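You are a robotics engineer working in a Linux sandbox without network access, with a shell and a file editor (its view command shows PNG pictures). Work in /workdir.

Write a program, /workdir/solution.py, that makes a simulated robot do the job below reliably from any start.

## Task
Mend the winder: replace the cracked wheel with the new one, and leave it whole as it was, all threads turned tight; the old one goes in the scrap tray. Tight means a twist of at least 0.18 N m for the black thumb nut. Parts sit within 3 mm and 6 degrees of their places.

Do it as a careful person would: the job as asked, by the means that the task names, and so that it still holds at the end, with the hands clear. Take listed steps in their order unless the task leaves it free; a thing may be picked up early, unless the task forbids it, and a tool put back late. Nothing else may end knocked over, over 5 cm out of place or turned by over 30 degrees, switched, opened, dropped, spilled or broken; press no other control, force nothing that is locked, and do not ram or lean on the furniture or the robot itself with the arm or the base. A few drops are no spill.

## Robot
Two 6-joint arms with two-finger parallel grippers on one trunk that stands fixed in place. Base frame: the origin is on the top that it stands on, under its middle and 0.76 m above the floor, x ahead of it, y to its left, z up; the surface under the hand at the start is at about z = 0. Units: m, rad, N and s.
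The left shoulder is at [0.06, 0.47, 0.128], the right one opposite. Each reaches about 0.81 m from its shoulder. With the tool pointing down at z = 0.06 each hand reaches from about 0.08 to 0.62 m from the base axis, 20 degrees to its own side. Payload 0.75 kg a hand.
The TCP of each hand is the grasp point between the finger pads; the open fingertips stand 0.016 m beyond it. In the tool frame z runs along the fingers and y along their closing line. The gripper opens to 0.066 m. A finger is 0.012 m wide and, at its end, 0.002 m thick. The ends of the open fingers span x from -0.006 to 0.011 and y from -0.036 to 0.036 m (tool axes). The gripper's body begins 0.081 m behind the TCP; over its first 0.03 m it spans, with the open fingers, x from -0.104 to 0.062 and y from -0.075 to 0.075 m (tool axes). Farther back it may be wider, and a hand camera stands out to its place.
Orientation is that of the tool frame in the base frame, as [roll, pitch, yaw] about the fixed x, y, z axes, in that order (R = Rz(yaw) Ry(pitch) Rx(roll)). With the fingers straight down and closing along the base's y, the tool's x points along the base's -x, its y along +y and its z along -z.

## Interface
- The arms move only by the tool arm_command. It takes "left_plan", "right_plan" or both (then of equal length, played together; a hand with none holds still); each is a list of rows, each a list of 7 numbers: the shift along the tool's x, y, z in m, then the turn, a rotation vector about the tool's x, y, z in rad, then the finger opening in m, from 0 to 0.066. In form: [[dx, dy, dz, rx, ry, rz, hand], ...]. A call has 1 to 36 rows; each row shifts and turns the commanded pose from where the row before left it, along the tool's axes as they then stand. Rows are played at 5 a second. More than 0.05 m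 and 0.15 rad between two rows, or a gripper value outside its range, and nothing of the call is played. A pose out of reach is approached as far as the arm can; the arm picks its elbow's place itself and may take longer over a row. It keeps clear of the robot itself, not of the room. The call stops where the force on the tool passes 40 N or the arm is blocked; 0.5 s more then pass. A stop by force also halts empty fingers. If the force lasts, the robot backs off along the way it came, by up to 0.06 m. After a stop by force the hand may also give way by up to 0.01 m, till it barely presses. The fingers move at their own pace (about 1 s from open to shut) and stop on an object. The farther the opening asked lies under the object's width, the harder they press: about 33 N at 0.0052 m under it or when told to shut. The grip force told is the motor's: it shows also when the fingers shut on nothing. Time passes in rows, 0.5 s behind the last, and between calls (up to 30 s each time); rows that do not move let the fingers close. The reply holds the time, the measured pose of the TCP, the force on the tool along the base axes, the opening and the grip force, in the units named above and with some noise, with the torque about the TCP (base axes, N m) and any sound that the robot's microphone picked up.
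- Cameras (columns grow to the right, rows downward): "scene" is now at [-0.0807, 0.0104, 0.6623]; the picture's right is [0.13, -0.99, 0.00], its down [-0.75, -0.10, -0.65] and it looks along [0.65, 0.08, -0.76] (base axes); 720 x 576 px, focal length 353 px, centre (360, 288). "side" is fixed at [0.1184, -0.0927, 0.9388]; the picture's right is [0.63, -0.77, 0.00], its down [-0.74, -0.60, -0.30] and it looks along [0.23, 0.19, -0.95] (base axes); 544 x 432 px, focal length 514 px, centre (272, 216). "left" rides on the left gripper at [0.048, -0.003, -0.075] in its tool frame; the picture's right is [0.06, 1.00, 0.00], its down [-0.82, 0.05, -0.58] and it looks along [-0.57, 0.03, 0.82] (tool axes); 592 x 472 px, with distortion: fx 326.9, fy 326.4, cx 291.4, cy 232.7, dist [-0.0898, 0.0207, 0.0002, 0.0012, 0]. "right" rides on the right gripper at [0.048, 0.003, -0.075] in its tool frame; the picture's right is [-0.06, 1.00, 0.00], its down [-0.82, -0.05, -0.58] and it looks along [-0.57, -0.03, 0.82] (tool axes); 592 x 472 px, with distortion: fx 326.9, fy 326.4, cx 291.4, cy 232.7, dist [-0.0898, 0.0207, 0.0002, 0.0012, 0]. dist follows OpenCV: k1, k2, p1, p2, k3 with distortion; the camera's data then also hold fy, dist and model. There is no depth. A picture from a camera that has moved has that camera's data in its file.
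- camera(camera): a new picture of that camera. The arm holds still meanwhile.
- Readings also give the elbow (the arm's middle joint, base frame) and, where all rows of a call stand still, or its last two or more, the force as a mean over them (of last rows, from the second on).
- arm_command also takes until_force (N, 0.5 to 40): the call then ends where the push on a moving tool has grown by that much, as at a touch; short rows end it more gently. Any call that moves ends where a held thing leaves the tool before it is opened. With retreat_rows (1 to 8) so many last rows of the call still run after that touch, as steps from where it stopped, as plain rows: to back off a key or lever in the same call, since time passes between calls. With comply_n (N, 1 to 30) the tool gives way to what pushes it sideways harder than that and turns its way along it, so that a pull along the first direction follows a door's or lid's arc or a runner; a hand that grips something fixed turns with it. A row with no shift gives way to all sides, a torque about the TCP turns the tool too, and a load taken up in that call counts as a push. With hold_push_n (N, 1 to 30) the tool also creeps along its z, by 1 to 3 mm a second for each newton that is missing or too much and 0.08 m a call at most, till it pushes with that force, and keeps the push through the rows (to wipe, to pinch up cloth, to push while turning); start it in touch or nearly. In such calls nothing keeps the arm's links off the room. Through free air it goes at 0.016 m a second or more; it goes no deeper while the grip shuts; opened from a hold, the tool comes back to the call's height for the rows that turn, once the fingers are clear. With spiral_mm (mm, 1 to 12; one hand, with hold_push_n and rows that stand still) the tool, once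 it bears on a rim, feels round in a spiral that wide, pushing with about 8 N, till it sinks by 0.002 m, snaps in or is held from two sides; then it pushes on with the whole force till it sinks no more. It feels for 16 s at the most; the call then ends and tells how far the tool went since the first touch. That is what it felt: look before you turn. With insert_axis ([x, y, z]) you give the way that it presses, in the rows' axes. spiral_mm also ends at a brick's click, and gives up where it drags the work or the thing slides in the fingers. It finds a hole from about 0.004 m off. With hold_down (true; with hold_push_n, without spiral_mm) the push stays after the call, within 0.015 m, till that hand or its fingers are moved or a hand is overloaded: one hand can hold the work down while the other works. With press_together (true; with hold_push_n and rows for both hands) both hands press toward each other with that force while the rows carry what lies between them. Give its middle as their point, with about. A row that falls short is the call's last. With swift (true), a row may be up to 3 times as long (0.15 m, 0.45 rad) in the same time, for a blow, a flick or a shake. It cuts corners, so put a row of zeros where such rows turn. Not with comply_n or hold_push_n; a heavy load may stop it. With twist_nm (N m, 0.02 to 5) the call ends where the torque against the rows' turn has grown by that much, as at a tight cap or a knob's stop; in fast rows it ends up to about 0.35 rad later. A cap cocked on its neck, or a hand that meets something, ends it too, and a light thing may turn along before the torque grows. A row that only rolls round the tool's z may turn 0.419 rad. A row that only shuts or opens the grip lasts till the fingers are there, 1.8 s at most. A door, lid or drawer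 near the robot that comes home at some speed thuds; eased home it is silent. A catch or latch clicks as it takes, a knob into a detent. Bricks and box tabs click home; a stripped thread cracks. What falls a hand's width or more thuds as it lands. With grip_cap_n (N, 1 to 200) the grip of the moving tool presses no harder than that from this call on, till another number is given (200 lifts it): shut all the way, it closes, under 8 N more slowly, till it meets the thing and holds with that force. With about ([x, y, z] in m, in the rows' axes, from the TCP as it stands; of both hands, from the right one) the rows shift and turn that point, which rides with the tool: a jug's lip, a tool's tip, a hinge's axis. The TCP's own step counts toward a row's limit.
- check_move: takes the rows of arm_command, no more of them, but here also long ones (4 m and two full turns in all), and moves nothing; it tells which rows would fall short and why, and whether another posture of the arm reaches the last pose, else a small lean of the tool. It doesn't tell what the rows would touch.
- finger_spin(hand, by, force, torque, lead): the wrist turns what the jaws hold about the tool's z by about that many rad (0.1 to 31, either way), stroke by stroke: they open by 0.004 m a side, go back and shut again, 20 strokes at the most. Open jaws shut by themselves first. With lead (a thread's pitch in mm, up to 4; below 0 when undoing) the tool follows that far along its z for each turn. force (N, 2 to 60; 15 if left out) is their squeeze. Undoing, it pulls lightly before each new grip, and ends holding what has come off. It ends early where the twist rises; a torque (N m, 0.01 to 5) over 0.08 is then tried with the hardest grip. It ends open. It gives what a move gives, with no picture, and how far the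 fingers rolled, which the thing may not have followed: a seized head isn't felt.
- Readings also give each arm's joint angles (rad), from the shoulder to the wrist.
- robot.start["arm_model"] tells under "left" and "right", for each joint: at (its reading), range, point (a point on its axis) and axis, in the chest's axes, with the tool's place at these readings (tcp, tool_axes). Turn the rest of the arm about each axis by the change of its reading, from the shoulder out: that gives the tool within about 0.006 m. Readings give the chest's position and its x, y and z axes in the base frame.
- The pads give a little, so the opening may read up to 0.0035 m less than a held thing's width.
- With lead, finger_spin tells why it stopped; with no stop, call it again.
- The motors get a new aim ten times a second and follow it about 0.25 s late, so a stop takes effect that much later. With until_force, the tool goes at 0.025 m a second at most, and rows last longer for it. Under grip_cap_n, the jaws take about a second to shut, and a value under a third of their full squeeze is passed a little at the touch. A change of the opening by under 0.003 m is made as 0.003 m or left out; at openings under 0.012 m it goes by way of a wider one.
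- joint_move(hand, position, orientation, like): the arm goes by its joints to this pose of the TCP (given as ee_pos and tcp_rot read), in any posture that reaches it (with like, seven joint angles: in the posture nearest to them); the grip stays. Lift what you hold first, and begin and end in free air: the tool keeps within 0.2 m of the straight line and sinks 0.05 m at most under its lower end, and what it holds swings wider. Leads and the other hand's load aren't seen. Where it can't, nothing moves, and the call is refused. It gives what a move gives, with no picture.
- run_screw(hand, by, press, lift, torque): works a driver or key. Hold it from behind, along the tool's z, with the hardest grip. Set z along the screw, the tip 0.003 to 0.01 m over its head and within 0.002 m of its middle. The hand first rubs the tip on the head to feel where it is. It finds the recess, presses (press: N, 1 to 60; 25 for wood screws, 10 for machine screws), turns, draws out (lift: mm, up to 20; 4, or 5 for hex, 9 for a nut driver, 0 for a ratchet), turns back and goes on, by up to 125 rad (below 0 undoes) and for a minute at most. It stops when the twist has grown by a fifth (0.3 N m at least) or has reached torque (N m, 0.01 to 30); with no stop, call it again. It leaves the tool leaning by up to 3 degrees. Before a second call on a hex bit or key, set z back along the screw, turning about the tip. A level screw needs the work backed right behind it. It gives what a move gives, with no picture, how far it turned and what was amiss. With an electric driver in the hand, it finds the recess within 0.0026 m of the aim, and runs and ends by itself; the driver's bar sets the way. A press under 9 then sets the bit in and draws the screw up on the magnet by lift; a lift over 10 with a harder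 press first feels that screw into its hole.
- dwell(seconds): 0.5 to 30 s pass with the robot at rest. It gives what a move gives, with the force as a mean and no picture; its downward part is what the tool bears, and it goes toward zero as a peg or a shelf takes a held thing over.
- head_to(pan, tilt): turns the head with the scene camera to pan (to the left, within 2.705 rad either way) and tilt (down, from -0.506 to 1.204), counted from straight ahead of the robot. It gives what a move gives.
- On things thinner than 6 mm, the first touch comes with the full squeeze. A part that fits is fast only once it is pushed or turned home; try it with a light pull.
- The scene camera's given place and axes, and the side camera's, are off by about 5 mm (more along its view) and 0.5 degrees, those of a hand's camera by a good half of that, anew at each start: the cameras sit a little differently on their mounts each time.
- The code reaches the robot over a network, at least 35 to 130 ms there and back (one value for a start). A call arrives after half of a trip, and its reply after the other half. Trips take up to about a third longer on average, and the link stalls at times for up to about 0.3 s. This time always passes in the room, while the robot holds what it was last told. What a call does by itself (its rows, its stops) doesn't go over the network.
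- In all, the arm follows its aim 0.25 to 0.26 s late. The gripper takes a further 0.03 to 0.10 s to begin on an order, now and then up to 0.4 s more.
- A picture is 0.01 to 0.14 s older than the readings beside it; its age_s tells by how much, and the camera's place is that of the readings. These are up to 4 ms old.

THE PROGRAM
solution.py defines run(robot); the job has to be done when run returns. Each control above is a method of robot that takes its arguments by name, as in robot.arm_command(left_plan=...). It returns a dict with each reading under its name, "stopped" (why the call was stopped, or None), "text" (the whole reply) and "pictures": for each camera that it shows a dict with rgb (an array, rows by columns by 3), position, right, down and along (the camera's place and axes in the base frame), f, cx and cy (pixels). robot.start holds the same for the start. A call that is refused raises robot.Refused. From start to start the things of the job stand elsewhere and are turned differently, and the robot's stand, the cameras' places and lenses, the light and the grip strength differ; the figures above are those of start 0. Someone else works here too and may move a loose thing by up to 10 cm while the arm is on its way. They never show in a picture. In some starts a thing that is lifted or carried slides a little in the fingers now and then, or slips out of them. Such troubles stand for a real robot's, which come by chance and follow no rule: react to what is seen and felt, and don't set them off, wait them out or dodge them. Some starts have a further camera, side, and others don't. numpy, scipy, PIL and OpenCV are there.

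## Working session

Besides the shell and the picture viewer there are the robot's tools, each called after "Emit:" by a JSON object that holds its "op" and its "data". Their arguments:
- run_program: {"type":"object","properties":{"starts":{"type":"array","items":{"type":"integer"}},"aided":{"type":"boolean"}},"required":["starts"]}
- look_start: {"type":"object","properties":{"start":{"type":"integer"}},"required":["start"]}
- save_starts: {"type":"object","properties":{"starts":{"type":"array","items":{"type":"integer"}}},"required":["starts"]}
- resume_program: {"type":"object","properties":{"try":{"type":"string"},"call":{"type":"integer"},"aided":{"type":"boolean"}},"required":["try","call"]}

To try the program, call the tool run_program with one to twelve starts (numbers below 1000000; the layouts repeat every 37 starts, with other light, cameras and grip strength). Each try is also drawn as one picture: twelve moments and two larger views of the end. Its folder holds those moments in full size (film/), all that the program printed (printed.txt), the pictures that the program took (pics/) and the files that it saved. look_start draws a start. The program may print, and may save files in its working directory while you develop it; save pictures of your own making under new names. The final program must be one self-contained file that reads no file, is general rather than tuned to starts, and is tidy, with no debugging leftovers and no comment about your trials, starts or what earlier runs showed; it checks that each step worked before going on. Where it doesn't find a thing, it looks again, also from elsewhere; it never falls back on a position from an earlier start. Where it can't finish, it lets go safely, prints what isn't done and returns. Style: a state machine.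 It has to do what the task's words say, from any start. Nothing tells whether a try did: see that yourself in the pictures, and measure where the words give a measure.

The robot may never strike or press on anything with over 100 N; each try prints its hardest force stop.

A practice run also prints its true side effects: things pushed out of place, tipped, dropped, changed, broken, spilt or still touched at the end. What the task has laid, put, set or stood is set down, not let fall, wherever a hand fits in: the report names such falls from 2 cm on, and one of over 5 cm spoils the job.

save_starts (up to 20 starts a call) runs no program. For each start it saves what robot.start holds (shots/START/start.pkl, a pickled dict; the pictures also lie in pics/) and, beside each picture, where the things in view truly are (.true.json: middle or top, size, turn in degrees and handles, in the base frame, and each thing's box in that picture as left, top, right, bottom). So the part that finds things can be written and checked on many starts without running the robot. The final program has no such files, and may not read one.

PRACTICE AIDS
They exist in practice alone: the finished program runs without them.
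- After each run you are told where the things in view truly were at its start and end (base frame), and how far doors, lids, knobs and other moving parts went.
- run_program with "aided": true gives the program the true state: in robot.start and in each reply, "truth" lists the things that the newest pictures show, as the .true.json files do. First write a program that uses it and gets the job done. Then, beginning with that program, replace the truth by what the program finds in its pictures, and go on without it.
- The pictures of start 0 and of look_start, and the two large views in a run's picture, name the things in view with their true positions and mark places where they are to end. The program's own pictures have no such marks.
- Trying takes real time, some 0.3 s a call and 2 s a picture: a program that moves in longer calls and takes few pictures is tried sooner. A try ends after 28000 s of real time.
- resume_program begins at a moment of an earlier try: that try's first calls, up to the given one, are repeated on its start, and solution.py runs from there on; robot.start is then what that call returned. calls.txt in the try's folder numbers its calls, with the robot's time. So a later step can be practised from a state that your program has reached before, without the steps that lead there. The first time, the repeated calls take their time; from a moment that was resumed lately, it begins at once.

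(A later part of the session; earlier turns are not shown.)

```bash
cd /workdir; cat src/c_vision.py
```

```text
# ---------------------------------------------------------------- pictures

class View:
    """A picture with its lens."""

    def __init__(self, picture):
        self.rgb = picture['rgb'].astype(np.float32)
        self.f = np.array([picture['f'], picture.get('fy', picture['f'])])
        self.centre = np.array([picture['cx'], picture['cy']])
        self.dist = np.array(picture.get('dist', np.zeros(5)), float)
        self.place = pose(np.array(picture['position']) * 1000)
        self.place[:3, :3] = nearest_rotation([picture[k] for k in ('right', 'down', 'along')])
        self.free = np.ones(self.rgb.shape[:2], np.uint8)

    def pixels(self, points):
        x, y = (points[:, :2] / np.maximum(points[:, 2:], 1e-3)).T
        k1, k2, p1, p2, k3 = self.dist
        r = np.minimum(x * x + y * y, 2.5)
        gain = 1 + r * (k1 + r * (k2 + r * k3))
        return np.c_[x * gain + 2 * p1 * x * y + p2 * (r + 2 * x * x),
                     y * gain + 2 * p2 * x * y + p1 * (r + 2 * y * y)] * self.f + self.centre

    def rays(self, pixels):
        rays = np.c_[(pixels - self.centre) / self.f, np.ones(len(pixels))]
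        for _ in range(5):
            rays[:, :2] += (pixels - self.pixels(rays)) / self.f
        return rays

    def usable(self, pixels):
        height, width = self.free.shape
        u, v = np.moveaxis(np.round(pixels).astype(int), -1, 0)
        inside = (u >= 2) & (v >= 2) & (u < width - 2) & (v < height - 2)
        return inside & (self.free[np.clip(v, 0, height - 1), np.clip(u, 0, width - 1)] > 0)

    def colours(self, pixels, image=None):
        grid = pixels.reshape(len(pixels), -1, 2).astype(np.float32)
        out = cv2.remap(self.rgb if image is None else image, grid, None, cv2.INTER_LINEAR,
                        borderMode=cv2.BORDER_REPLICATE)
        return out.reshape(pixels.shape[:-1] + (3,))

    def mask_fingers(self, tool, gap):
        """Leave the fingers out of all later searches; `tool` is their pose before the camera."""
        height, width = self.free.shape
        for side in (1, -1):
            rim = self.pixels(apply(tool, (FINGER[1:6] + (0, gap / 2, 0)) * (1, side, 1)))
            border = width * (0.5 + side)
            out, down = rim[0] - rim[1], rim[-1] - rim[-2]
            shoulder = rim[1] + out * (216 - rim[1, 1]) / out[1]
            polygon = [(border, 216), shoulder, *rim[1:], rim[-1] + down * height / down[1], (border, height)]
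            cv2.fillPoly(self.free, [np.round(polygon).astype(np.int32)], 0)
        self.free = cv2.erode(self.free, np.ones((3, 3), np.uint8))


class Edges:
    """Points on a body's outline with their pixels, outward normals and expected colour step."""

    def __init__(self, points, pixels, normals, steps):
        self.points, self.pixels, self.normals = points, pixels, normals
        steps = steps - 0.8 * steps.mean(1, keepdims=True)
        self.steps = steps / norm(steps, axis=1, keepdims=True)

    def __len__(self):
        return len(self.points)

    def search(self, view, reach):
        """How far along each normal the step lies, and how strong it is."""
        along = np.arange(-reach - 3, reach + 3.01, 0.5)
        across = self.normals[:, ::-1] * (-1, 1)
        grid = (self.pixels[:, None, None] + along[:, None, None] * self.normals[:, None, None]
                + np.array([-1.5, 0, 1.5])[:, None] * across[:, None, None])
        profile = np.einsum('nsc,nc->ns', view.colours(grid).mean(2), self.steps)
        x = np.arange(-6, 7) / 2
        kernel = -x * np.exp(-x * x / 2)
        slope = np.lib.stride_tricks.sliding_window_view(profile, 13, axis=1) @ kernel
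        slope *= view.usable(grid[:, 6:-6, 1]) * 2 / np.abs(kernel).sum()
        along = along[6:-6]
        best = (slope * np.exp(-0.3 * (along / reach) ** 2)).argmax(1)
        j = np.clip(best, 1, len(along) - 2)
        a, b, c = (slope[np.arange(len(j)), j + k] for k in (-1, 0, 1))
        return along[j] + np.clip((a - c) / np.minimum(a - 2 * b + c, -1e-6) / 4, -0.5, 0.5), b * (j == best)


def trace(view, T, points, tangents):
    pixels = view.pixels(apply(T, points))
    way = view.pixels(apply(T, points + 0.01 * tangents / norm(tangents, axis=1, keepdims=True))) - pixels
    return pixels, way[:, ::-1] * (1, -1) / np.maximum(norm(way, axis=1, keepdims=True), 1e-9)


def outline(view, solids, T, others, spacing=4.0):
    """The visible silhouette of `solids` at pose T before the camera, among (solids, pose) pairs."""
    owner, points, tangents = [np.zeros(0, int)], [np.zeros((0, 3))], [np.zeros((0, 3))]
    for k, solid in enumerate(solids):
        seen = apply(T, solid.points)
        if not solid.traced or seen[:, 2].min() < 10:
            continue
        flat = seen[:, :2] / seen[:, 2:] * view.f
        a = cv2.convexHull(flat.astype(np.float32), returnPoints=False)[:, 0]
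        b = np.roll(a, -1)
        length = np.r_[0, np.cumsum(norm(flat[b] - flat[a], axis=1))]
        count = int(np.clip(length[-1] / spacing, 12, 400))
        at = (np.arange(count) + 0.5) * length[-1] / count
        i = np.searchsorted(length, at) - 1
        way = solid.points[b[i]] - solid.points[a[i]]
        owner.append(np.full(count, k))
        points.append(solid.points[a[i]] + way * ((at - length[i]) / np.diff(length)[i])[:, None])
        tangents.append(way)
    owner, points, tangents = np.hstack(owner), np.vstack(points), np.vstack(tangents)
    pixels, normals = trace(view, T, points, tangents)
    seen = apply(T, points)
    keep = (view.usable(pixels + 3 * normals) & view.usable(pixels - 3 * normals)
            & (np.abs(seen[:, :2]).max(1) < 1.3 * seen[:, 2]))
    owner, points, pixels, normals, depth = (v[keep] for v in (owner, points, pixels, normals, seen[:, 2]))
    n = np.arange(len(owner))
    rays = view.rays(np.vstack([pixels - 2 * normals, pixels + 3 * normals]))
    hits, colours = [], []
    for group, place in [(solids, T), *others]:
        eye = inv(place)
        hits += [solid.depth(eye[:3, 3], rays @ eye[:3, :3].T) for solid in group]
        colours += [solid.colour for solid in group]
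    hits = np.array(hits)
    hits[owner, n] = np.minimum(hits[owner, n], depth + 0.5)
    hits[owner, n + len(n)] = np.inf
    inner, outer = hits.argmin(0).reshape(2, -1)
    behind = hits.min(0)[len(n):]
    steps = np.array(colours, float)[inner] - np.array(colours, float)[outer]
    keep = (inner == owner) & np.isfinite(behind) & (behind > depth - 2.5) & (np.abs(steps).max(1) > 15)
    return Edges(points[keep], pixels[keep], normals[keep], steps[keep])


def finger_edges(view, T, gap):
    points, tangents = [], []
    for side in (1, -1):
        rim = (FINGER + (0, gap / 2, 0)) * (1, side, 1)
        for k, first, count in ((1, 0.3, 20), (3, 0.2, 8), (4, 0.1, 14)):
            way = rim[k + 1] - rim[k]
            points.append(rim[k] + np.linspace(first, 0.85, count)[:, None] * way)
            tangents.append(np.tile(-side * way, (count, 1)))
    points = np.vstack(points)
    return Edges(points, *trace(view, T, points, np.vstack(tangents)), -np.ones((len(points), 3)))


class Fit:
    """A body's pose before the camera, drawn from a guess onto the edges in the picture."""

    def __init__(self, view, edges_at, guess, doubt, reaches, start=None):
        self.pose, self.doubt, self.share, self.count = guess if start is None else start, doubt, 0.0, 0
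        prior = inv(doubt)
        for reach in reaches:
            edges = edges_at(self.pose)
            if len(edges) < 10:
                self.share, self.count = 0.0, 0
                return
            offset, strength = edges.search(view, reach)
            found = edges.pixels + offset[:, None] * edges.normals
            trust = np.clip(strength / 6, 0, 1) ** 2 * (strength > 2) / 1.5 ** 2
            for k in range(6):
                seen = apply(self.pose, edges.points)
                pixels = view.pixels(seen)
                slope = np.stack([((view.pixels(seen + 0.01 * axis) - pixels) * edges.normals).sum(1) / 0.01
                                  for axis in np.eye(3)], 1) @ self.pose[:3, :3]
                J = np.c_[slope, np.cross(edges.points, slope)]
                miss = ((found - pixels) * edges.normals).sum(1)
                weight = trust / (1 + (miss / max(0.8, reach * 0.65 ** k)) ** 2) ** 2
                self.doubt = inv(J.T @ (J * weight[:, None]) + prior)
                step = self.doubt @ (J.T @ (weight * miss) + prior @ log(inv(self.pose) @ guess))
                self.pose = self.pose @ pose(step[:3], step[3:])
            self.good = (np.abs(miss) < 1.2) & (strength > 2)
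            self.edges, self.count, self.share = edges, int(self.good.sum()), self.good.mean()


def rough_poses(view, edges, guess, doubt, count=4):
    """The poses round `guess` that lay its edges best onto the picture, from a coarse search."""
    if len(edges) < 10:
        return [guess]
    root = np.linalg.cholesky(doubt)
    moves = np.stack([view.pixels(apply(guess @ pose(way[:3], way[3:]), edges.points)) - edges.pixels
                      for way in root.T / 1000], -1) * 1000
    _, sizes, ways = np.linalg.svd(moves.reshape(-1, 6) / math.sqrt(len(edges)), full_matrices=False)
    steps = [np.arange(-n, n + 1) * 5.0 for n in np.minimum(0.7 * sizes[:3], (20, 20, 8)).astype(int)]
    cells = np.stack(np.meshgrid(*steps), -1).reshape(-1, 3)
    draws = cells / sizes[:3] @ ways[:3]
    soft = cv2.GaussianBlur(view.rgb, (0, 0), 2.5)
    inner, outer = ((edges.pixels + k * edges.normals)[:, None] + draws @ moves.transpose(0, 2, 1) for k in (-5, 5))
    score = np.einsum('nsc,nc->ns', view.colours(inner, soft) - view.colours(outer, soft), edges.steps)
    score = (np.clip(score, -15, 15) * view.usable(inner) * view.usable(outer)).sum(0)
    poses = []
    for _ in range(count):
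        best = score.argmax()
        poses.append(guess @ pose(*np.split(root @ draws[best], 2)))
        score[norm(cells - cells[best], axis=1) < 12] = -np.inf
    return poses


# Each colour's hue as log(red / green) and log(blue / green), and how far it may stray.
HUES = dict(green=(-0.62, -0.38, 0.25), red=(1.25, -0.28, 0.4), blue=(-0.72, 0.7, 0.35),
            brown=(0.36, -0.25, 0.14), beige=(0.04, -0.2, 0.12), steel=(-0.08, 0.07, 0.13),
            black=(-0.08, 0.07, 0.4))


class Chart:
    """A picture redrawn as seen from above, on the plane at height z round `centre`."""
    CELL = 2.0

    def __init__(self, view, eye, centre, half, z):
        self.xy = self.grid(half) + centre[:2]
        flat = self.xy.reshape(-1, 2)
        seen = apply(inv(eye), np.c_[flat, np.full(len(flat), z)])
        pixels = view.pixels(seen).reshape(self.xy.shape)
        ahead = np.abs(seen[:, :2]).max(1) < 1.3 * seen[:, 2]
        self.valid = (view.usable(pixels) & ahead.reshape(self.xy.shape[:2])).astype(np.float32)
        rgb = view.colours(pixels, cv2.GaussianBlur(view.rgb, (0, 0), 0.7)) + 1
        self.light = rgb.mean(2)
        self.hue = np.log(rgb[..., ::2] / rgb[..., 1:2])
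        self.board_light = np.median(self.light)

    def beside(self, solid, place):
        return solid.distance(apply(inv(place), np.dstack([self.xy, np.full(self.valid.shape, place[2, 3])])))

    def balance(self, place):
        """Judge hue and brightness against the work board, which lies at `place`."""
        board = (self.beside(BOARD[0], place) < 0) & (self.beside(WINDER[0], np.eye(4)) > 10) & (self.valid > 0)
        board &= norm(self.hue - HUES['beige'][:2], axis=2) < 0.25
        if board.sum() > 300:
            self.hue -= np.median(self.hue[board], 0) - HUES['beige'][:2]
            self.board_light = np.median(self.light[board])
        return self

    def grid(self, half):
        steps = np.arange(-int(half / self.CELL), int(half / self.CELL) + 1) * self.CELL
        return np.stack(np.meshgrid(steps, steps, indexing='ij'), -1)

    def likeness(self, colour, leeway=1.0):
        *hue, stray = HUES[colour]
        like = np.exp(-0.5 * (norm(self.hue - hue, axis=2) / stray / leeway) ** 4)
        shade = self.light / self.board_light
        like *= np.clip((0.75 - shade) / 0.25 if colour == 'black' else (shade - 0.15) / 0.15, 0, 1)
        return (like * self.valid).astype(np.float32)

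    def mean(self, image, mask):
        total, seen = (cv2.filter2D(v, -1, mask.astype(np.float32), borderType=cv2.BORDER_CONSTANT)
                       for v in (image, self.valid))
        return total / np.maximum(seen, 0.5 * mask.sum())

    def matches(self, solids, yaws, least=0.3):
        """Score, x, y and yaw of the best places for the first solid, with the second standing on it."""
        body = solids[0]
        like = self.likeness(body.name)
        cells = self.grid(body.r + norm(body.half) + 10)
        scores = []
        for yaw in yaws:
            points = np.dstack([cells @ level(0, 0, 0, yaw)[:2, :2], np.zeros(cells.shape[:2])])
            beside = body.distance(points)
            covered = (solids[1].distance(points) < 0) if len(solids) > 1 else np.zeros(beside.shape, bool)
            scores.append(self.mean(like, (beside < 0) & ~covered)
                          - self.mean(like, ((beside > 1) & (beside < 9)) | covered))
        best, turn = np.max(scores, 0), np.argmax(scores, 0)
        found = []
        while best.max() > least and len(found) < 4:
            cell = np.unravel_index(best.argmax(), best.shape)
            found.append((best[cell], *self.xy[cell], yaws[turn[cell]]))
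            best[norm(self.xy - self.xy[cell], axis=2) < 1.5 * body.r + norm(body.half)] = 0
        return found
```

```bash
cd /workdir; cat src/d_arm.py
```

```text
# ---------------------------------------------------------------- arms

JOINTS = [0, 1, 3, 4, 5, 6]
SHOULDER, ELBOW, WRIST, ROLL = 1, 2, [3, 4], 5
# This bend only draws the wrist toward the shoulder. A stretched arm holds it loosely.
BEND = np.array([0, -0.47, 1, 0, -0.53, 0])


class Chain:
    """An arm's kinematics as its motors read them, in the base frame."""

    def __init__(self, start, side):
        model = start['arm_model'][side]
        chest = np.array(start['chest position']) * 1000
        self.rest = np.array(model['at'])[JOINTS]
        self.limits = np.array(model['range'])[JOINTS]
        self.points = np.array(model['point'])[JOINTS] * 1000 + chest
        self.axes = np.array(model['axis'])[JOINTS]
        self.axes /= norm(self.axes, axis=1, keepdims=True)
        self.tool = pose(np.array(model['tcp']) * 1000 + chest)
        self.tool[:3, :3] = nearest_rotation(model['tool_axes'])
        self.roll_sense = float(np.sign(self.axes[ROLL] @ self.tool[:3, 2]))

    def forward(self, q):
        """The tool's pose and its Jacobian."""
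        T, points, axes = np.eye(4), [], []
        for point, axis, angle in zip(self.points, self.axes, q - self.rest):
            points.append(apply(T, point))
            axes.append(T[:3, :3] @ axis)
            joint = pose(turn=axis * angle)
            joint[:3, 3] = point - joint[:3, :3] @ point
            T = T @ joint
        T = T @ self.tool
        return T, np.vstack([np.cross(axes, T[:3, 3] - points).T, np.array(axes).T])

    def inverse(self, goal, q):
        q = np.array(q, float)
        scale = np.array([1, 1, 1, 200, 200, 200.0])
        for _ in range(40):
            T, J = self.forward(q)
            miss = np.r_[goal[:3, 3] - T[:3, 3], turn_of(goal @ inv(T))] * scale
            if norm(miss) < 0.005:
                return q
            J = J * scale[:, None]
            step = np.linalg.solve(J.T @ J + 4 * np.eye(6), J.T @ miss)
            q += step * min(1, 0.3 / np.abs(step).max())
        raise Trouble('a pose is out of reach')


class Arm:
    """An arm that learns where its tool truly is and how its joints stick.

    `errors` holds the joints' zero offsets, the camera's offset on its mount, the winder's place
    in the base frame and a remainder that is only valid near the present posture.
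    """
    OFFSETS, MOUNT, WINDER, LOCAL = slice(0, 6), slice(6, 12), slice(12, 16), slice(16, 22)
    LOCAL_DOUBT = spread([0.5] * 3, [0.002] * 3)

    def __init__(self, robot, side):
        self.robot, self.side, self.chain = robot, side, Chain(robot.start, side)
        self.errors = np.zeros(22)
        self.doubt = spread([0.02, 0.015, 0.02, 0.05, 0.05, 0.05], [3] * 3, [0.005] * 3,
                            [0] * 4, np.sqrt(np.diag(self.LOCAL_DOUBT)))
        self.q, self.calibrated = None, False
        self.read(robot.start)
        self.aim, self.command = self.q.copy(), self.chain.forward(self.q)[0]
        self.opening = 66
        self.mount = inv(self.chain.forward(self.q)[0]) @ View(robot.start['pictures'][side]).place
        self.friction = np.array([[0, -13, 4, 2, -2, 0], [2, 20, 5, 2, 2, 3]]) * 1e-3
        self.friction_doubt = spread([0.005] * 6, [0.003] * 6)

    # ---- where the tool is

    def read(self, reply):
        self.reply = reply
        self.gap = reply[self.side + '_finger_gap'] * 1000
        q = np.array(reply[self.side + '_joint angles'])[JOINTS]
        T, J = self.chain.forward(q)
        turn = Rotation.from_euler('xyz', reply[self.side + '_tcp_rot']) * Rotation.from_matrix(T[:3, :3]).inv()
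        miss = np.r_[np.array(reply[self.side + '_ee_pos']) * 1000 - T[:3, 3], turn.as_rotvec()]
        weight = 1 / np.array([0.12] * 3 + [0.001] * 3)
        q += np.linalg.lstsq(np.vstack([J * weight[:, None], np.eye(6) / 0.0005]),
                             np.r_[miss * weight, np.zeros(6)], rcond=None)[0]
        if self.q is not None:
            travel = np.abs(q - self.q) @ [1, 1, 0.5, 0.5, 0.5, 0.1]
            self.forget(math.exp(-0.05 - travel / 0.3))
        self.q = q

    def forget(self, keep):
        self.errors[self.LOCAL] *= keep
        self.doubt[self.LOCAL] *= keep
        self.doubt[:, self.LOCAL] *= keep
        self.doubt[self.LOCAL, self.LOCAL] += (1 - keep ** 2) * self.LOCAL_DOUBT

    def assume_winder(self, place):
        self.errors[self.WINDER] = *place[:2, 3], 0, yaw_of(place)
        self.doubt[self.WINDER], self.doubt[:, self.WINDER] = 0, 0
        self.doubt[self.WINDER, self.WINDER] = spread([10, 10, 2, 0.03])
        self.calibrated = False

    def doubt_winder(self, by):
        self.doubt[self.WINDER, self.WINDER] += spread([by, by, 0, by / 100])

    def from_base(self, T):
        return inv(level(*self.errors[self.WINDER])) @ T

    def shoulder(self):
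        return self.from_base(pose(self.chain.points[SHOULDER]))[:2, 3]

    def span(self, place):
        return norm(place[:2, 3] - self.shoulder())

    def roll_for(self, goal):
        """About where the wrist's roll stands at an upright tool pose."""
        def twist(T):
            x, y = T[:2, 3] - self.shoulder()
            return math.atan2(y, x) - yaw_of(T)
        return wrap(self.q[ROLL] + self.chain.roll_sense * (twist(goal) - twist(self.tool())))

    def tool(self, q=None, errors=None):
        e = self.errors if errors is None else errors
        T = self.chain.forward((self.q if q is None else q) + e[self.OFFSETS])[0]
        T[:3, :3] = pose(turn=e[self.LOCAL][3:])[:3, :3] @ T[:3, :3]
        T[:3, 3] += e[self.LOCAL][:3]
        return inv(level(*e[self.WINDER])) @ T

    def height(self, point=TIPS):
        return apply(self.tool(), point)[2]

    def lens(self, errors=None):
        """The camera's pose in the tool frame."""
        e = (self.errors if errors is None else errors)[self.MOUNT]
        return self.mount @ pose(e[:3], e[3:])

    def eye(self, errors=None):
        return self.tool(errors=errors) @ self.lens(errors)

    def joints_for(self, goal, near=None):
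        e = self.errors
        T = level(*e[self.WINDER]) @ goal
        T[:3, :3] = pose(turn=-e[self.LOCAL][3:])[:3, :3] @ T[:3, :3]
        T[:3, 3] -= e[self.LOCAL][:3]
        return self.chain.inverse(T, (self.q if near is None else near) + e[self.OFFSETS]) - e[self.OFFSETS]

    def expect(self, model):
        """The pose that `model` makes of the errors, its Jacobian and its covariance."""
        T = model(self.errors)
        G = np.stack([log(inv(T) @ model(self.errors + 1e-4 * axis)) / 1e-4 for axis in np.eye(22)], 1)
        return T, G, G @ self.doubt @ G.T

    def learn(self, expected, fit):
        T, G, S = expected
        gain = self.doubt @ G.T @ inv(S)
        self.errors = self.errors + gain @ log(inv(T) @ fit.pose)
        self.doubt = self.doubt - gain @ (S - fit.doubt) @ gain.T
        self.doubt = (self.doubt + self.doubt.T) / 2

    def picture(self):
        return View(self.robot.camera(camera=self.side)['pictures'][self.side])

    # ---- moving

    def rows_to(self, aim):
        """Rows that take the command straight to the joints `aim`."""
        step = log(inv(self.command) @ self.chain.forward(aim)[0])
        n = max(1, math.ceil(norm(step[:3]) / 25), math.ceil(norm(step[3:]) / 0.14))
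        self.aim = np.array(aim)
        return [self.row(step[:3] / n @ pose(turn=step[3:] * k / n)[:3, :3], step[3:] / n) for k in range(n)]

    def rows_rolling(self, by):
        """Rows that roll the tool clockwise, as seen from above."""
        n = max(1, math.ceil(abs(by) / 0.41))
        self.aim[ROLL] += self.chain.roll_sense * by
        return [self.row(turn=(0, 0, by / n)) for _ in range(n)]

    def roll(self):
        return self.chain.roll_sense * self.aim[ROLL]

    def row(self, shift=(0, 0, 0), turn=(0, 0, 0)):
        self.command = self.command @ pose(shift, turn)
        return [*(float(v) / 1000 for v in shift), *map(float, turn), self.opening / 1000]

    def rows_still(self, count=1, opening=None):
        if opening is not None:
            self.opening = opening
        return [self.row()] * count

    def play(self, rows, **options):
        for k in range(0, len(rows), 36):
            self.read(self.robot.arm_command(**{self.side + '_plan': rows[k:k + 36]}, **options))
            if self.reply['stopped']:
                self.lose_aim()
                raise Trouble(f"the {self.side} arm was stopped: {self.reply['stopped']}")

    def lose_aim(self):
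        """After a call that moved the command in its own way."""
        self.aim, self.command = self.q.copy(), self.chain.forward(self.q)[0]
        self.friction_doubt += spread([0.005] * 6, [0] * 6)

    def follow(self, path, free=True, relax=True, **options):
        """Lead the joints along `path`, each ahead by its friction; in free air, learn that friction."""
        sag, drag = self.friction
        rows, way, before, start = [], np.zeros(6), self.q, self.q
        for q in path:
            now = np.where(np.abs(q - before) > 3e-4, np.sign(q - before), 0)
            start = np.where(now * way < 0, before, start)
            way, before = np.where(now, now, way), np.where(now, q, before)
            rows += self.rows_to(q + sag + way * drag)
        lead = self.aim.copy()
        rows += self.rows_still(2)
        self.play(rows + (self.rows_to(path[-1] + sag) if relax else []), **options)
        travel = np.minimum(0.3, np.abs(path[-1] - start))
        self.friction_doubt += spread(0.0005 + 0.005 * travel, [0.0004] * 6)
        if free:
            H = np.c_[np.eye(6), np.diag(way)]
            surprise = lead - self.q - H @ self.friction.ravel()
            slid = (way != 0) & (((self.q - start) * way > 0.002) | (surprise * way > 0))
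            noise = spread(np.where(slid, 0.0018, 0.02)) + np.outer(BEND, BEND) * 0.015 ** 2
            gain = self.friction_doubt @ H.T @ inv(H @ self.friction_doubt @ H.T + noise)
            self.friction = self.friction + (gain @ surprise).reshape(2, 6)
            self.friction[1] = np.maximum(self.friction[1], 0.0005)
            self.friction_doubt -= gain @ H @ self.friction_doubt

    def line(self, goal, step=20.0):
        """Joint positions along the straight line to `goal`, rolling the way the wrist can."""
        T = self.tool()
        turn = wrap(yaw_of(goal) - yaw_of(T))
        straight = self.roll_for(pose(goal[:3, 3] - T[:3, 3]) @ T)
        straight = self.q[ROLL] + wrap(straight - self.q[ROLL])
        if abs(straight - self.chain.roll_sense * turn) > self.chain.limits[ROLL, 1] - 0.1:
            turn -= math.copysign(2 * math.pi, turn)
        lean = turn_of(inv(level(0, 0, 0, turn) @ T) @ goal)
        shift = goal[:3, 3] - T[:3, 3]
        n = max(1, math.ceil(norm(shift) / step), math.ceil((abs(turn) + norm(lean)) / 0.12))
        path = [self.q]
        for k in np.arange(1, n + 1) / n:
            between = level(0, 0, 0, k * turn) @ T @ pose(turn=k * lean)
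            between[:3, 3] = T[:3, 3] + k * shift
            path.append(self.joints_for(between, path[-1]))
        return path[1:]

    def move(self, goal, step=20.0, free=True, **options):
        self.follow(self.line(goal, step), free, **options)

    def reach(self, goal, within=2.0, tries=4, step=20.0):
        for _ in range(tries):
            self.move(goal, step)
            if norm(self.tool()[:3, 3] - goal[:3, 3]) < within:
                return

    def grip(self, opening):
        self.play(self.rows_still(3, opening))

    def twist(self):
        """The torque that resists a clockwise roll."""
        return -self.chain.forward(self.q)[0][:3, 2] @ self.reply[self.side + '_ft_torque']

    def rows_bearing(self, load=0.0):
        """Rows after which the arm only carries itself, or with `load` leans down on its shoulder."""
        aim = self.q + self.friction[0]
        aim[SHOULDER] += load
        return self.rows_to(aim)

    def swing(self, point, z):
        """The joints after the shoulder alone has brought `point` of the tool to the height z."""
        q, nudge = self.q.copy(), np.eye(6)[SHOULDER] * 1e-3
        for _ in range(4):
            now = apply(self.tool(q), point)[2]
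            q += nudge * (z - now) / (apply(self.tool(q + nudge), point)[2] - now)
        return q

    def miss(self, goal, point):
        """How far beside its place in `goal` the shoulder alone would bring `point` of the tool."""
        target = apply(goal, point)
        return (target - apply(self.tool(self.swing(point, target[2])), point))[:2]

    def wrist_for(self, point, shift):
        """The change of the two wrist joints that moves `point` of the tool sideways by `shift`."""
        here = apply(self.tool(), point)
        J = np.stack([apply(self.tool(self.q + np.eye(6)[j] * 1e-3), point) - here for j in WRIST], 1)
        change = np.zeros(6)
        change[WRIST] = np.linalg.lstsq(J[:2] / 1e-3, shift, rcond=None)[0]
        return change

    def line_up(self, goal, point, height, within=1.0):
        """Stop `height` over `goal`, so that the shoulder alone takes `point` of the tool onto it.

        Sticking joints cannot make small steps, so a joint that is off is drawn back and sent anew.
        """
        z = apply(goal, point)[2]
        wanted = self.joints_for(goal)
        nudge = np.eye(6)[SHOULDER] * 1e-3
        wanted += nudge * height / (apply(self.tool(wanted + nudge), point)[2] - z)
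        if np.abs(wanted - self.q).max() > 0.04:
            self.move(self.tool(wanted), step=10)
        for k in range(14):
            miss = self.miss(goal, point)
            off = wanted - self.q
            if abs(off[ELBOW]) < 0.04:
                off -= off[ELBOW] * BEND
            coarse = np.abs(off) > [0.005, 1, 0.001, 0.018, 0.02, 0.008]
            coarse[SHOULDER] = not -3 < self.height(point) - z - height < 6
            if not coarse.any():
                if norm(miss) < within * (1 + k / 14):
                    return
                off = self.wrist_for(point, miss)
                coarse = np.abs(off) > 0.35 * np.abs(off).max()
            end = self.q + off * coarse
            run_up = np.where(coarse & (np.abs(off) < 0.012), end - 0.016 * np.sign(off), (self.q + end) / 2)
            self.follow([run_up, run_up, (run_up + end) / 2, end])

    def sink(self, point, z, press=0.0):
        """Lower `point` of the tool to z with the shoulder alone; `press` aims that much lower."""
        end = self.swing(point, z - press)
        n = max(2, math.ceil(abs(end[SHOULDER] - self.q[SHOULDER]) / 0.006))
        self.follow([self.q + (end - self.q) * k / n for k in range(1, n + 1)], free=not press, relax=not press)
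        return self.height(point)

    def rub(self, point, target, radius):
        """Keep pressing and rub `point` of the tool round in circles that drift toward `target`."""
        miss = (target - apply(self.tool(), point))[:2]
        middle = self.aim.copy()
        middle[WRIST] = (self.q + self.friction[0] + self.wrist_for(point, np.clip(1.5 * miss, -4, 4)))[WRIST]
        rows = []
        for angle in np.arange(16) * math.pi / 4:
            rows += self.rows_to(middle + self.wrist_for(point, radius * np.array([np.cos(angle), np.sin(angle)])))
        self.play(rows + self.rows_to(middle) + self.rows_still())
        return self.height(point)
```

```bash
cd /workdir; sed -n 1,330p src/e_job.py
```

```text
# ---------------------------------------------------------------- the job

CLEAR = 88.0        # height at which fingertips and carried parts pass over the winder
HOVER = 15.0        # height of the last stop over a grasp
EASY_SPAN = 510.0   # distances from the shoulder at which a hand works easily, and at all
FULL_SPAN = 563.0
SWEEP = 2.8         # the wrist rolls from -SWEEP to SWEEP in one stroke
PITCH, THREAD = 1.0, 6.0
TIGHT = 0.18        # N m
SEAT_RATE = 0.7     # N m that a seated nut gains for each further rad
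SETBACKS = 2


class Part:
    """A loose part: its seat in the winder, how it is gripped and where it is now."""

    def __init__(self, name, solids, seat=None, pin=0, width=0, opening=0, grip=0):
        self.name, self.solids, self.seat, self.pin = name, solids, seat, pin
        self.width, self.opening, self.grip = width, opening, grip
        self.round = not any(solids[0].half)
        self.place, self.seated, self.lost = seat, False, True
        self.arm, self.held = None, self.hold()

    def hold(self, offset=2.0):
        """Its pose in the tool frame when it is gripped as intended."""
        return pose((offset, 0, TIP + self.grip)) @ DOWN

    def pose(self):
        return self.arm.tool() @ self.held if self.arm else self.place

    def tool_at(self, place):
        return place @ inv(self.held)

    def turn_frame(self, place):
        """Take `place`, which differs only by the part's symmetry, as its pose from now on."""
        self.seat, self.place = self.seat @ inv(self.place) @ place, place

    def put(self, place, seated=False):
        self.place, self.seated, self.lost = place, seated, False
        self.arm, self.held = None, self.hold(0.0 if seated and self.solids is NUT else 2.0)


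class Bench:
    """What is known of the work place, and the ways of looking at it."""

    def __init__(self, robot):
        self.robot = robot
        self.arms = [Arm(robot, side) for side in ('left', 'right')]
        self.active, self.board, self.bare = None, np.eye(4), None
        self.nuts = [Part(name, NUT, level(x, 0, 60), STUD_TOP, 25.6, 36, 4.5)
                     for name, x in (('far nut', STUD_X), ('near nut', -STUD_X))]
        self.bridge = Part('bridge', BRIDGE, level(0, 0, 52), STUD_TOP, 19.2, 28, 1.5)
        self.old = Part('cracked wheel', wheel('brown'), level(0, 0, 26), AXLE_TOP, 16.6, 28, 13.5)
        self.new = Part('new wheel', wheel('red'), level(0, 0, 26), AXLE_TOP, 16.6, 28, 13.5)
        self.tray = Part('scrap tray', TRAY)
        self.parts = [*self.nuts, self.bridge, self.old, self.new, self.tray]
        for part in (*self.nuts, self.bridge, self.old):
            part.put(part.seat, seated=True)

    def carried(self, arm):
        return next((part for part in self.parts if part.arm is arm), None)

    def scenery(self, without=None):
        """All known solids, grouped by their poses."""
        return [(WINDER, np.eye(4)), (BOARD, self.board)] + [
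            (part.solids, part.pose()) for part in self.parts if part is not without and not part.lost]

    def fit(self, view, eye, part, guess, doubt, reaches=(10, 5, 2.5, 2.5)):
        others = [(solids, inv(eye) @ place) for solids, place in self.scenery(part)]
        return Fit(view, lambda T: outline(view, part.solids, T, others, 3), inv(eye) @ guess, doubt, reaches)

    def winder_edges(self, view, T, spacing=4):
        return outline(view, WINDER, T, [(solids, T @ place) for solids, place in self.scenery()[1:]], spacing)

    # ---- the scene camera

    def overview(self):
        """A scene picture and its camera's pose in the winder's frame, or None without the winder."""
        view = View(self.robot.camera(camera='scene')['pictures']['scene'])
        chart = Chart(view, view.place, (300, 0), 300, 26)
        for _, x, y, yaw in chart.matches(WINDER, np.arange(-36, 36) * math.pi / 36):
            fit = Fit(view, lambda T: self.winder_edges(view, T, 2), inv(view.place) @ level(x, y, 0, yaw),
                      spread([5, 5, 4], [0.01, 0.01, 0.05]), (6, 4, 2.5, 2))
            if fit.share > 0.6 and fit.count > 60:
                return view, inv(fit.pose)
        return None

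    def chart_board(self, view, eye):
        """Find the board, and how far each of its cells is from its rim and from anything on it."""
        chart = Chart(view, eye, (0, 0), 380, BOARD_Z).balance(self.board)
        for _, x, y, yaw in chart.matches(BOARD, np.arange(-10, 11) * 0.025, least=0.1)[:1]:
            self.board = level(x, y, 0, yaw)
        bare = cv2.GaussianBlur(chart.likeness('beige', 1.4), (0, 0), 1) > 0.5
        bare |= chart.beside(BOARD[0], self.board) > -5
        margin = cv2.distanceTransform(bare.astype(np.uint8), cv2.DIST_L2, 5) * Chart.CELL
        self.bare = chart.xy, np.minimum(margin, -chart.beside(BOARD[0], self.board))

    def candidates(self, view, eye, part, centre, half):
        """Places in the picture that look like the part and are not taken by another."""
        body = part.solids[0]
        chart = Chart(view, eye, centre, half, BOARD_Z + 0.75 * body.z[1]).balance(self.board)
        yaws = (0.0,) if part.round else np.arange(-18, 18) * math.pi / 36
        before = 0.0 if part.place is None else yaw_of(part.place)
        places = [level(x, y, BOARD_Z, before + wrap(yaw - before, math.pi))
                  for _, x, y, yaw in chart.matches(part.solids, yaws)]
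        twins = [p.pose() for p in self.parts if p is not part and p.solids is part.solids and not p.lost]
        return [T for T in places if all(norm(T[:2, 3] - twin[:2, 3]) > 15 for twin in twins)]

    # ---- the hand cameras

    def look(self, arm):
        """Take a picture with the hand, and learn from its fingers, its load and the winder."""
        view = arm.picture()
        if arm.gap > 60:
            self.sight_fingers(arm, view)
        view.mask_fingers(inv(arm.lens()), arm.gap)
        if self.carried(arm):
            self.sight_load(arm, view, self.carried(arm))
        view.winder = self.sight_winder(arm, view)
        return view

    def sight_fingers(self, arm, view):
        T, G, S = arm.expect(lambda errors: inv(arm.lens(errors)))
        S += spread([0.1] * 3, [0.001] * 3)
        fit = Fit(view, lambda T: finger_edges(view, T, arm.gap), T, S, (20, 8, 4, 2.5))
        if fit.share > 0.5:
            arm.learn((T, G, S), fit)

    def sight_load(self, arm, view, part):
        if arm.gap < part.width - 4:
            raise Trouble(f'the {part.name} has slipped from the fingers')
        firm, slid = (self.fit(view, arm.eye(), part, part.pose(), doubt, reaches) for doubt, reaches in (
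            (spread([2, 0.3, 1.5], [0.005, 0.01, 0.005]), (10, 5, 2.5, 2.5)),
            (spread([5, 0.3, 4], [0.01, 0.12, 0.01]), (24, 12, 6, 2.5, 2.5))))
        fit = slid if slid.count > 1.15 * firm.count else firm
        if fit.share > 0.45:
            part.held = arm.lens() @ fit.pose
        return fit

    def sight_winder(self, arm, view):
        """Correct the arm by the winder's outline; returns how many points of it were found."""
        def attempt(wide):
            T, G, S = arm.expect(lambda errors: inv(arm.eye(errors)))
            starts = rough_poses(view, self.winder_edges(view, T, 12), T, S) if wide else [T]
            reaches = (14, 10, 6, 4, 2.5) if wide else (8, 4, 2.5)
            fits = [Fit(view, lambda T: self.winder_edges(view, T), T, S, reaches, start) for start in starts]
            return (T, G, S), max(fits, key=lambda fit: fit.count)

        expected, fit = attempt(wide=not arm.calibrated)
        in_view = len(self.winder_edges(view, expected[0]))
        if fit.share < 0.7 and in_view > 100:
            doubt = arm.doubt.copy()
            arm.doubt_winder(10)
            second = attempt(wide=True)
            if second[1].share > 0.7 and second[1].count > 1.2 * fit.count:
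                expected, fit = second
            else:
                arm.doubt = doubt
        if fit.share > 0.55 and fit.count >= 30:
            arm.learn(expected, fit)
            return fit.count
        if in_view > 200:
            raise Trouble('the winder is not where it was')
        return 0

    def sight(self, arm, view, part, guess, rise=1.0):
        """Whether the picture shows the part standing near `guess`; if so, its place is set."""
        eye = arm.eye()
        fit = self.fit(view, eye, part, guess, spread([4, 4, rise], [0.004, 0.004, 0.001 if part.round else 0.1]),
                       (16, 8, 4, 2.5))
        if fit.share < 0.55 or fit.count < 20:
            return False
        found = eye @ fit.pose
        part.place, part.lost = level(*found[:3, 3], yaw_of(found)), False
        return True

    def find(self, arm, part):
        """Look at a part that lies under the hand; returns how far it is from where it was thought."""
        view, before = self.look(arm), part.place
        if part.seated:
            return 0.0
        if not (self.sight(arm, view, part, before) or any(
                self.sight(arm, view, part, guess)
                for guess in self.candidates(view, arm.eye(), part, before[:2, 3], 140))):
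            part.lost = True
            raise Trouble(f'the {part.name} is not where it was')
        return norm(part.place[:2, 3] - before[:2, 3])

    # ---- room to work

    def room(self, points, without=None):
        """How far each point lies beside the nearest known thing that stands higher."""
        return np.min([solid.distance(apply(inv(place), points))
                       for solids, place in self.scenery(without) for solid in solids], 0)

    def facing(self, arm, part, place):
        """`place`, turned as the part's symmetry allows to suit the wrist, the fingers and the camera."""
        fingers = finger_hull(part.opening)
        outward = math.atan2(place[1, 3], place[0, 3]) if norm(place[:2, 3]) > 20 else None

        def cost(turn):
            tool = part.tool_at(place @ level(0, 0, 0, turn))
            roll = abs(arm.roll_for(tool))
            if not part.round:
                return 100 * (roll > SWEEP) + turn
            view = 0.2 * roll if outward is None else abs(wrap(yaw_of(tool) - outward))
            return 100 * (roll > SWEEP) + view - min(self.room(apply(tool, fingers), part).min(), 8)

        turns = np.arange(16) * math.pi / 8 - yaw_of(place) if part.round else (0, math.pi)
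        return place @ level(0, 0, 0, min(turns, key=cost))

    def free_place(self, part, arms):
        """A place on the bare board near the winder, within reach of all `arms`."""
        cells, margin = self.bare
        body = part.solids[0]
        room = self.room(np.dstack([cells, np.full(margin.shape, BOARD_Z + 1)]), part)
        slack = np.minimum(2 * (margin - body.r + 6), room - body.r - (4 if part.round else 14))
        span, widest = (np.max([norm(cells - arm.shoulder(), axis=2) for arm in group], 0)
                        for group in (arms, self.arms))
        # What both arms reach is kept free for passing things on, and the far rim for the hand's width.
        far = (cells - self.board[:2, 3]) @ arms[0].from_base(np.eye(4))[:2, 0]
        toll = 150 * (widest < FULL_SPAN + 14) + 3 * np.maximum(span - EASY_SPAN, 0) + 4 * np.maximum(far - 55, 0)
        toll = np.where(span < FULL_SPAN - 11, toll, np.inf)
        options = []
        for way in [(0, 0)] if part.round else [(0, 1), (1, 0)]:
            shifts = [np.multiply(way, round(k * body.half[0] / Chart.CELL)) for k in np.linspace(-1, 1, 7)]
            least = np.min([np.roll(slack, shift, (0, 1)) for shift in shifts], 0)
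            cost = norm(cells, axis=2) + np.max([np.roll(toll, shift, (0, 1)) for shift in shifts], 0)
            cost = np.where(least >= 0, cost - 6 * np.minimum(least, 22), np.inf)
            cell = np.unravel_index(cost.argmin(), cost.shape)
            options.append((cost[cell], *cells[cell], -way[1] * math.pi / 2))
        cost, x, y, yaw = min(options)
        if np.isinf(cost):
            raise Trouble(f'there is no room for the {part.name}')
        return level(x, y, BOARD_Z, yaw)

    def in_tray(self, part):
        if part.lost or part.arm:
            return False
        x, y, z = apply(inv(self.tray.place), part.place[:3, 3])
        return abs(x) < 42 and abs(y) < 37 and z < 15


class Hands(Bench):
    """The ways of handling the parts."""

    def hand_for(self, *places):
        """The arm that reaches all these places best, ready for work."""
        def cost(arm):
            span = max(arm.span(place) for place in places)
            return max(span, FULL_SPAN), arm is not self.active, span
        return self.engage(min(self.arms, key=cost))

    def engage(self, arm):
        if self.active not in (None, arm):
            self.rest(self.active)
        self.active = arm
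        if not arm.calibrated:
            self.calibrate(arm)
        return arm

    def calibrate(self, arm):
        """Look at the winder from three sides, to learn the arm's errors and friction."""
        if not self.carried(arm):
            arm.opening = 66
        toward = arm.shoulder() / norm(arm.shoulder())
        first = yaw_of(arm.tool())
        seen = 0
        for z, span, turn in ((170, 510, 0), (140, 520, 1.5), (125, 540, 0)):
            x, y = toward * max(0, norm(arm.shoulder()) - span)
            goal = level(x, y, z, first) @ DOWN
            arm.move(goal @ level(0, 0, 0, -turn * arm.chain.roll_sense * np.sign(arm.roll_for(goal))))
            seen += self.look(arm).winder > 100
        if seen < 2:
            raise Trouble(f'the {arm.side} hand does not see the winder')
        arm.calibrated = True

    def rise(self, arm, clear=CLEAR):
        """Go straight up till the fingertips and their load are at the height `clear`."""
        part = self.carried(arm)
        low = min(arm.height(), part.pose()[2, 3]) if part else arm.height()
        if low < clear - 5:
            arm.move(raised(arm.tool(), clear - low), step=5, free=low > 70 or not part)

    def travel(self, arm, goal, clear=CLEAR):
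        """Go over the tool pose `goal`, clear of the winder."""
        self.rise(arm, clear)
        part = self.carried(arm)
        low = apply(goal, part.held[:3, 3] if part else TIPS)[2]
        arm.move(raised(goal, clear - low))

    def rest(self, arm):
        self.rise(arm)
        arm.move(arm.from_base(level(220, math.copysign(360, arm.chain.points[0, 1]), 220) @ DOWN))
        self.active = None

    def approach(self, arm, part):
        """Bring the open fingers round the part."""
        self.rise(arm)
        arm.opening = part.opening
        for _ in range(5):
            part.turn_frame(self.facing(arm, part, part.place))
            self.travel(arm, part.tool_at(part.place))
            if self.find(arm, part) > 12:
                continue
            arm.reach(raised(part.tool_at(part.place), HOVER + 2), within=3)
            if self.find(arm, part) > 5:
                continue
            arm.line_up(part.tool_at(part.place), TIPS, HOVER)
            self.find(arm, part)
            if norm(arm.miss(part.tool_at(part.place), TIPS)) < 2.5:
                z = part.place[2, 3] + part.grip
                if arm.sink(TIPS, z) > z + 2.2 and arm.sink(TIPS, z) > z + 2.8:
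                    raise Trouble(f'the fingers do not get down round the {part.name}')
                return
        raise Trouble(f'the hand does not get over the {part.name}')

    def close(self, arm, part):
        arm.grip(0)
        if abs(arm.gap - part.width) > 2.8:
            raise Trouble(f'the fingers did not close on the {part.name}')

    def carry_off(self, arm, part):
        """Lift the part that the fingers have closed on."""
        held = inv(arm.tool()) @ level(*part.place[:3, 3], yaw_of(arm.tool()))
        held[1, 3] = 0
        part.arm, part.held, part.seated = arm, held, False
        arm.doubt_winder(0.5)
```

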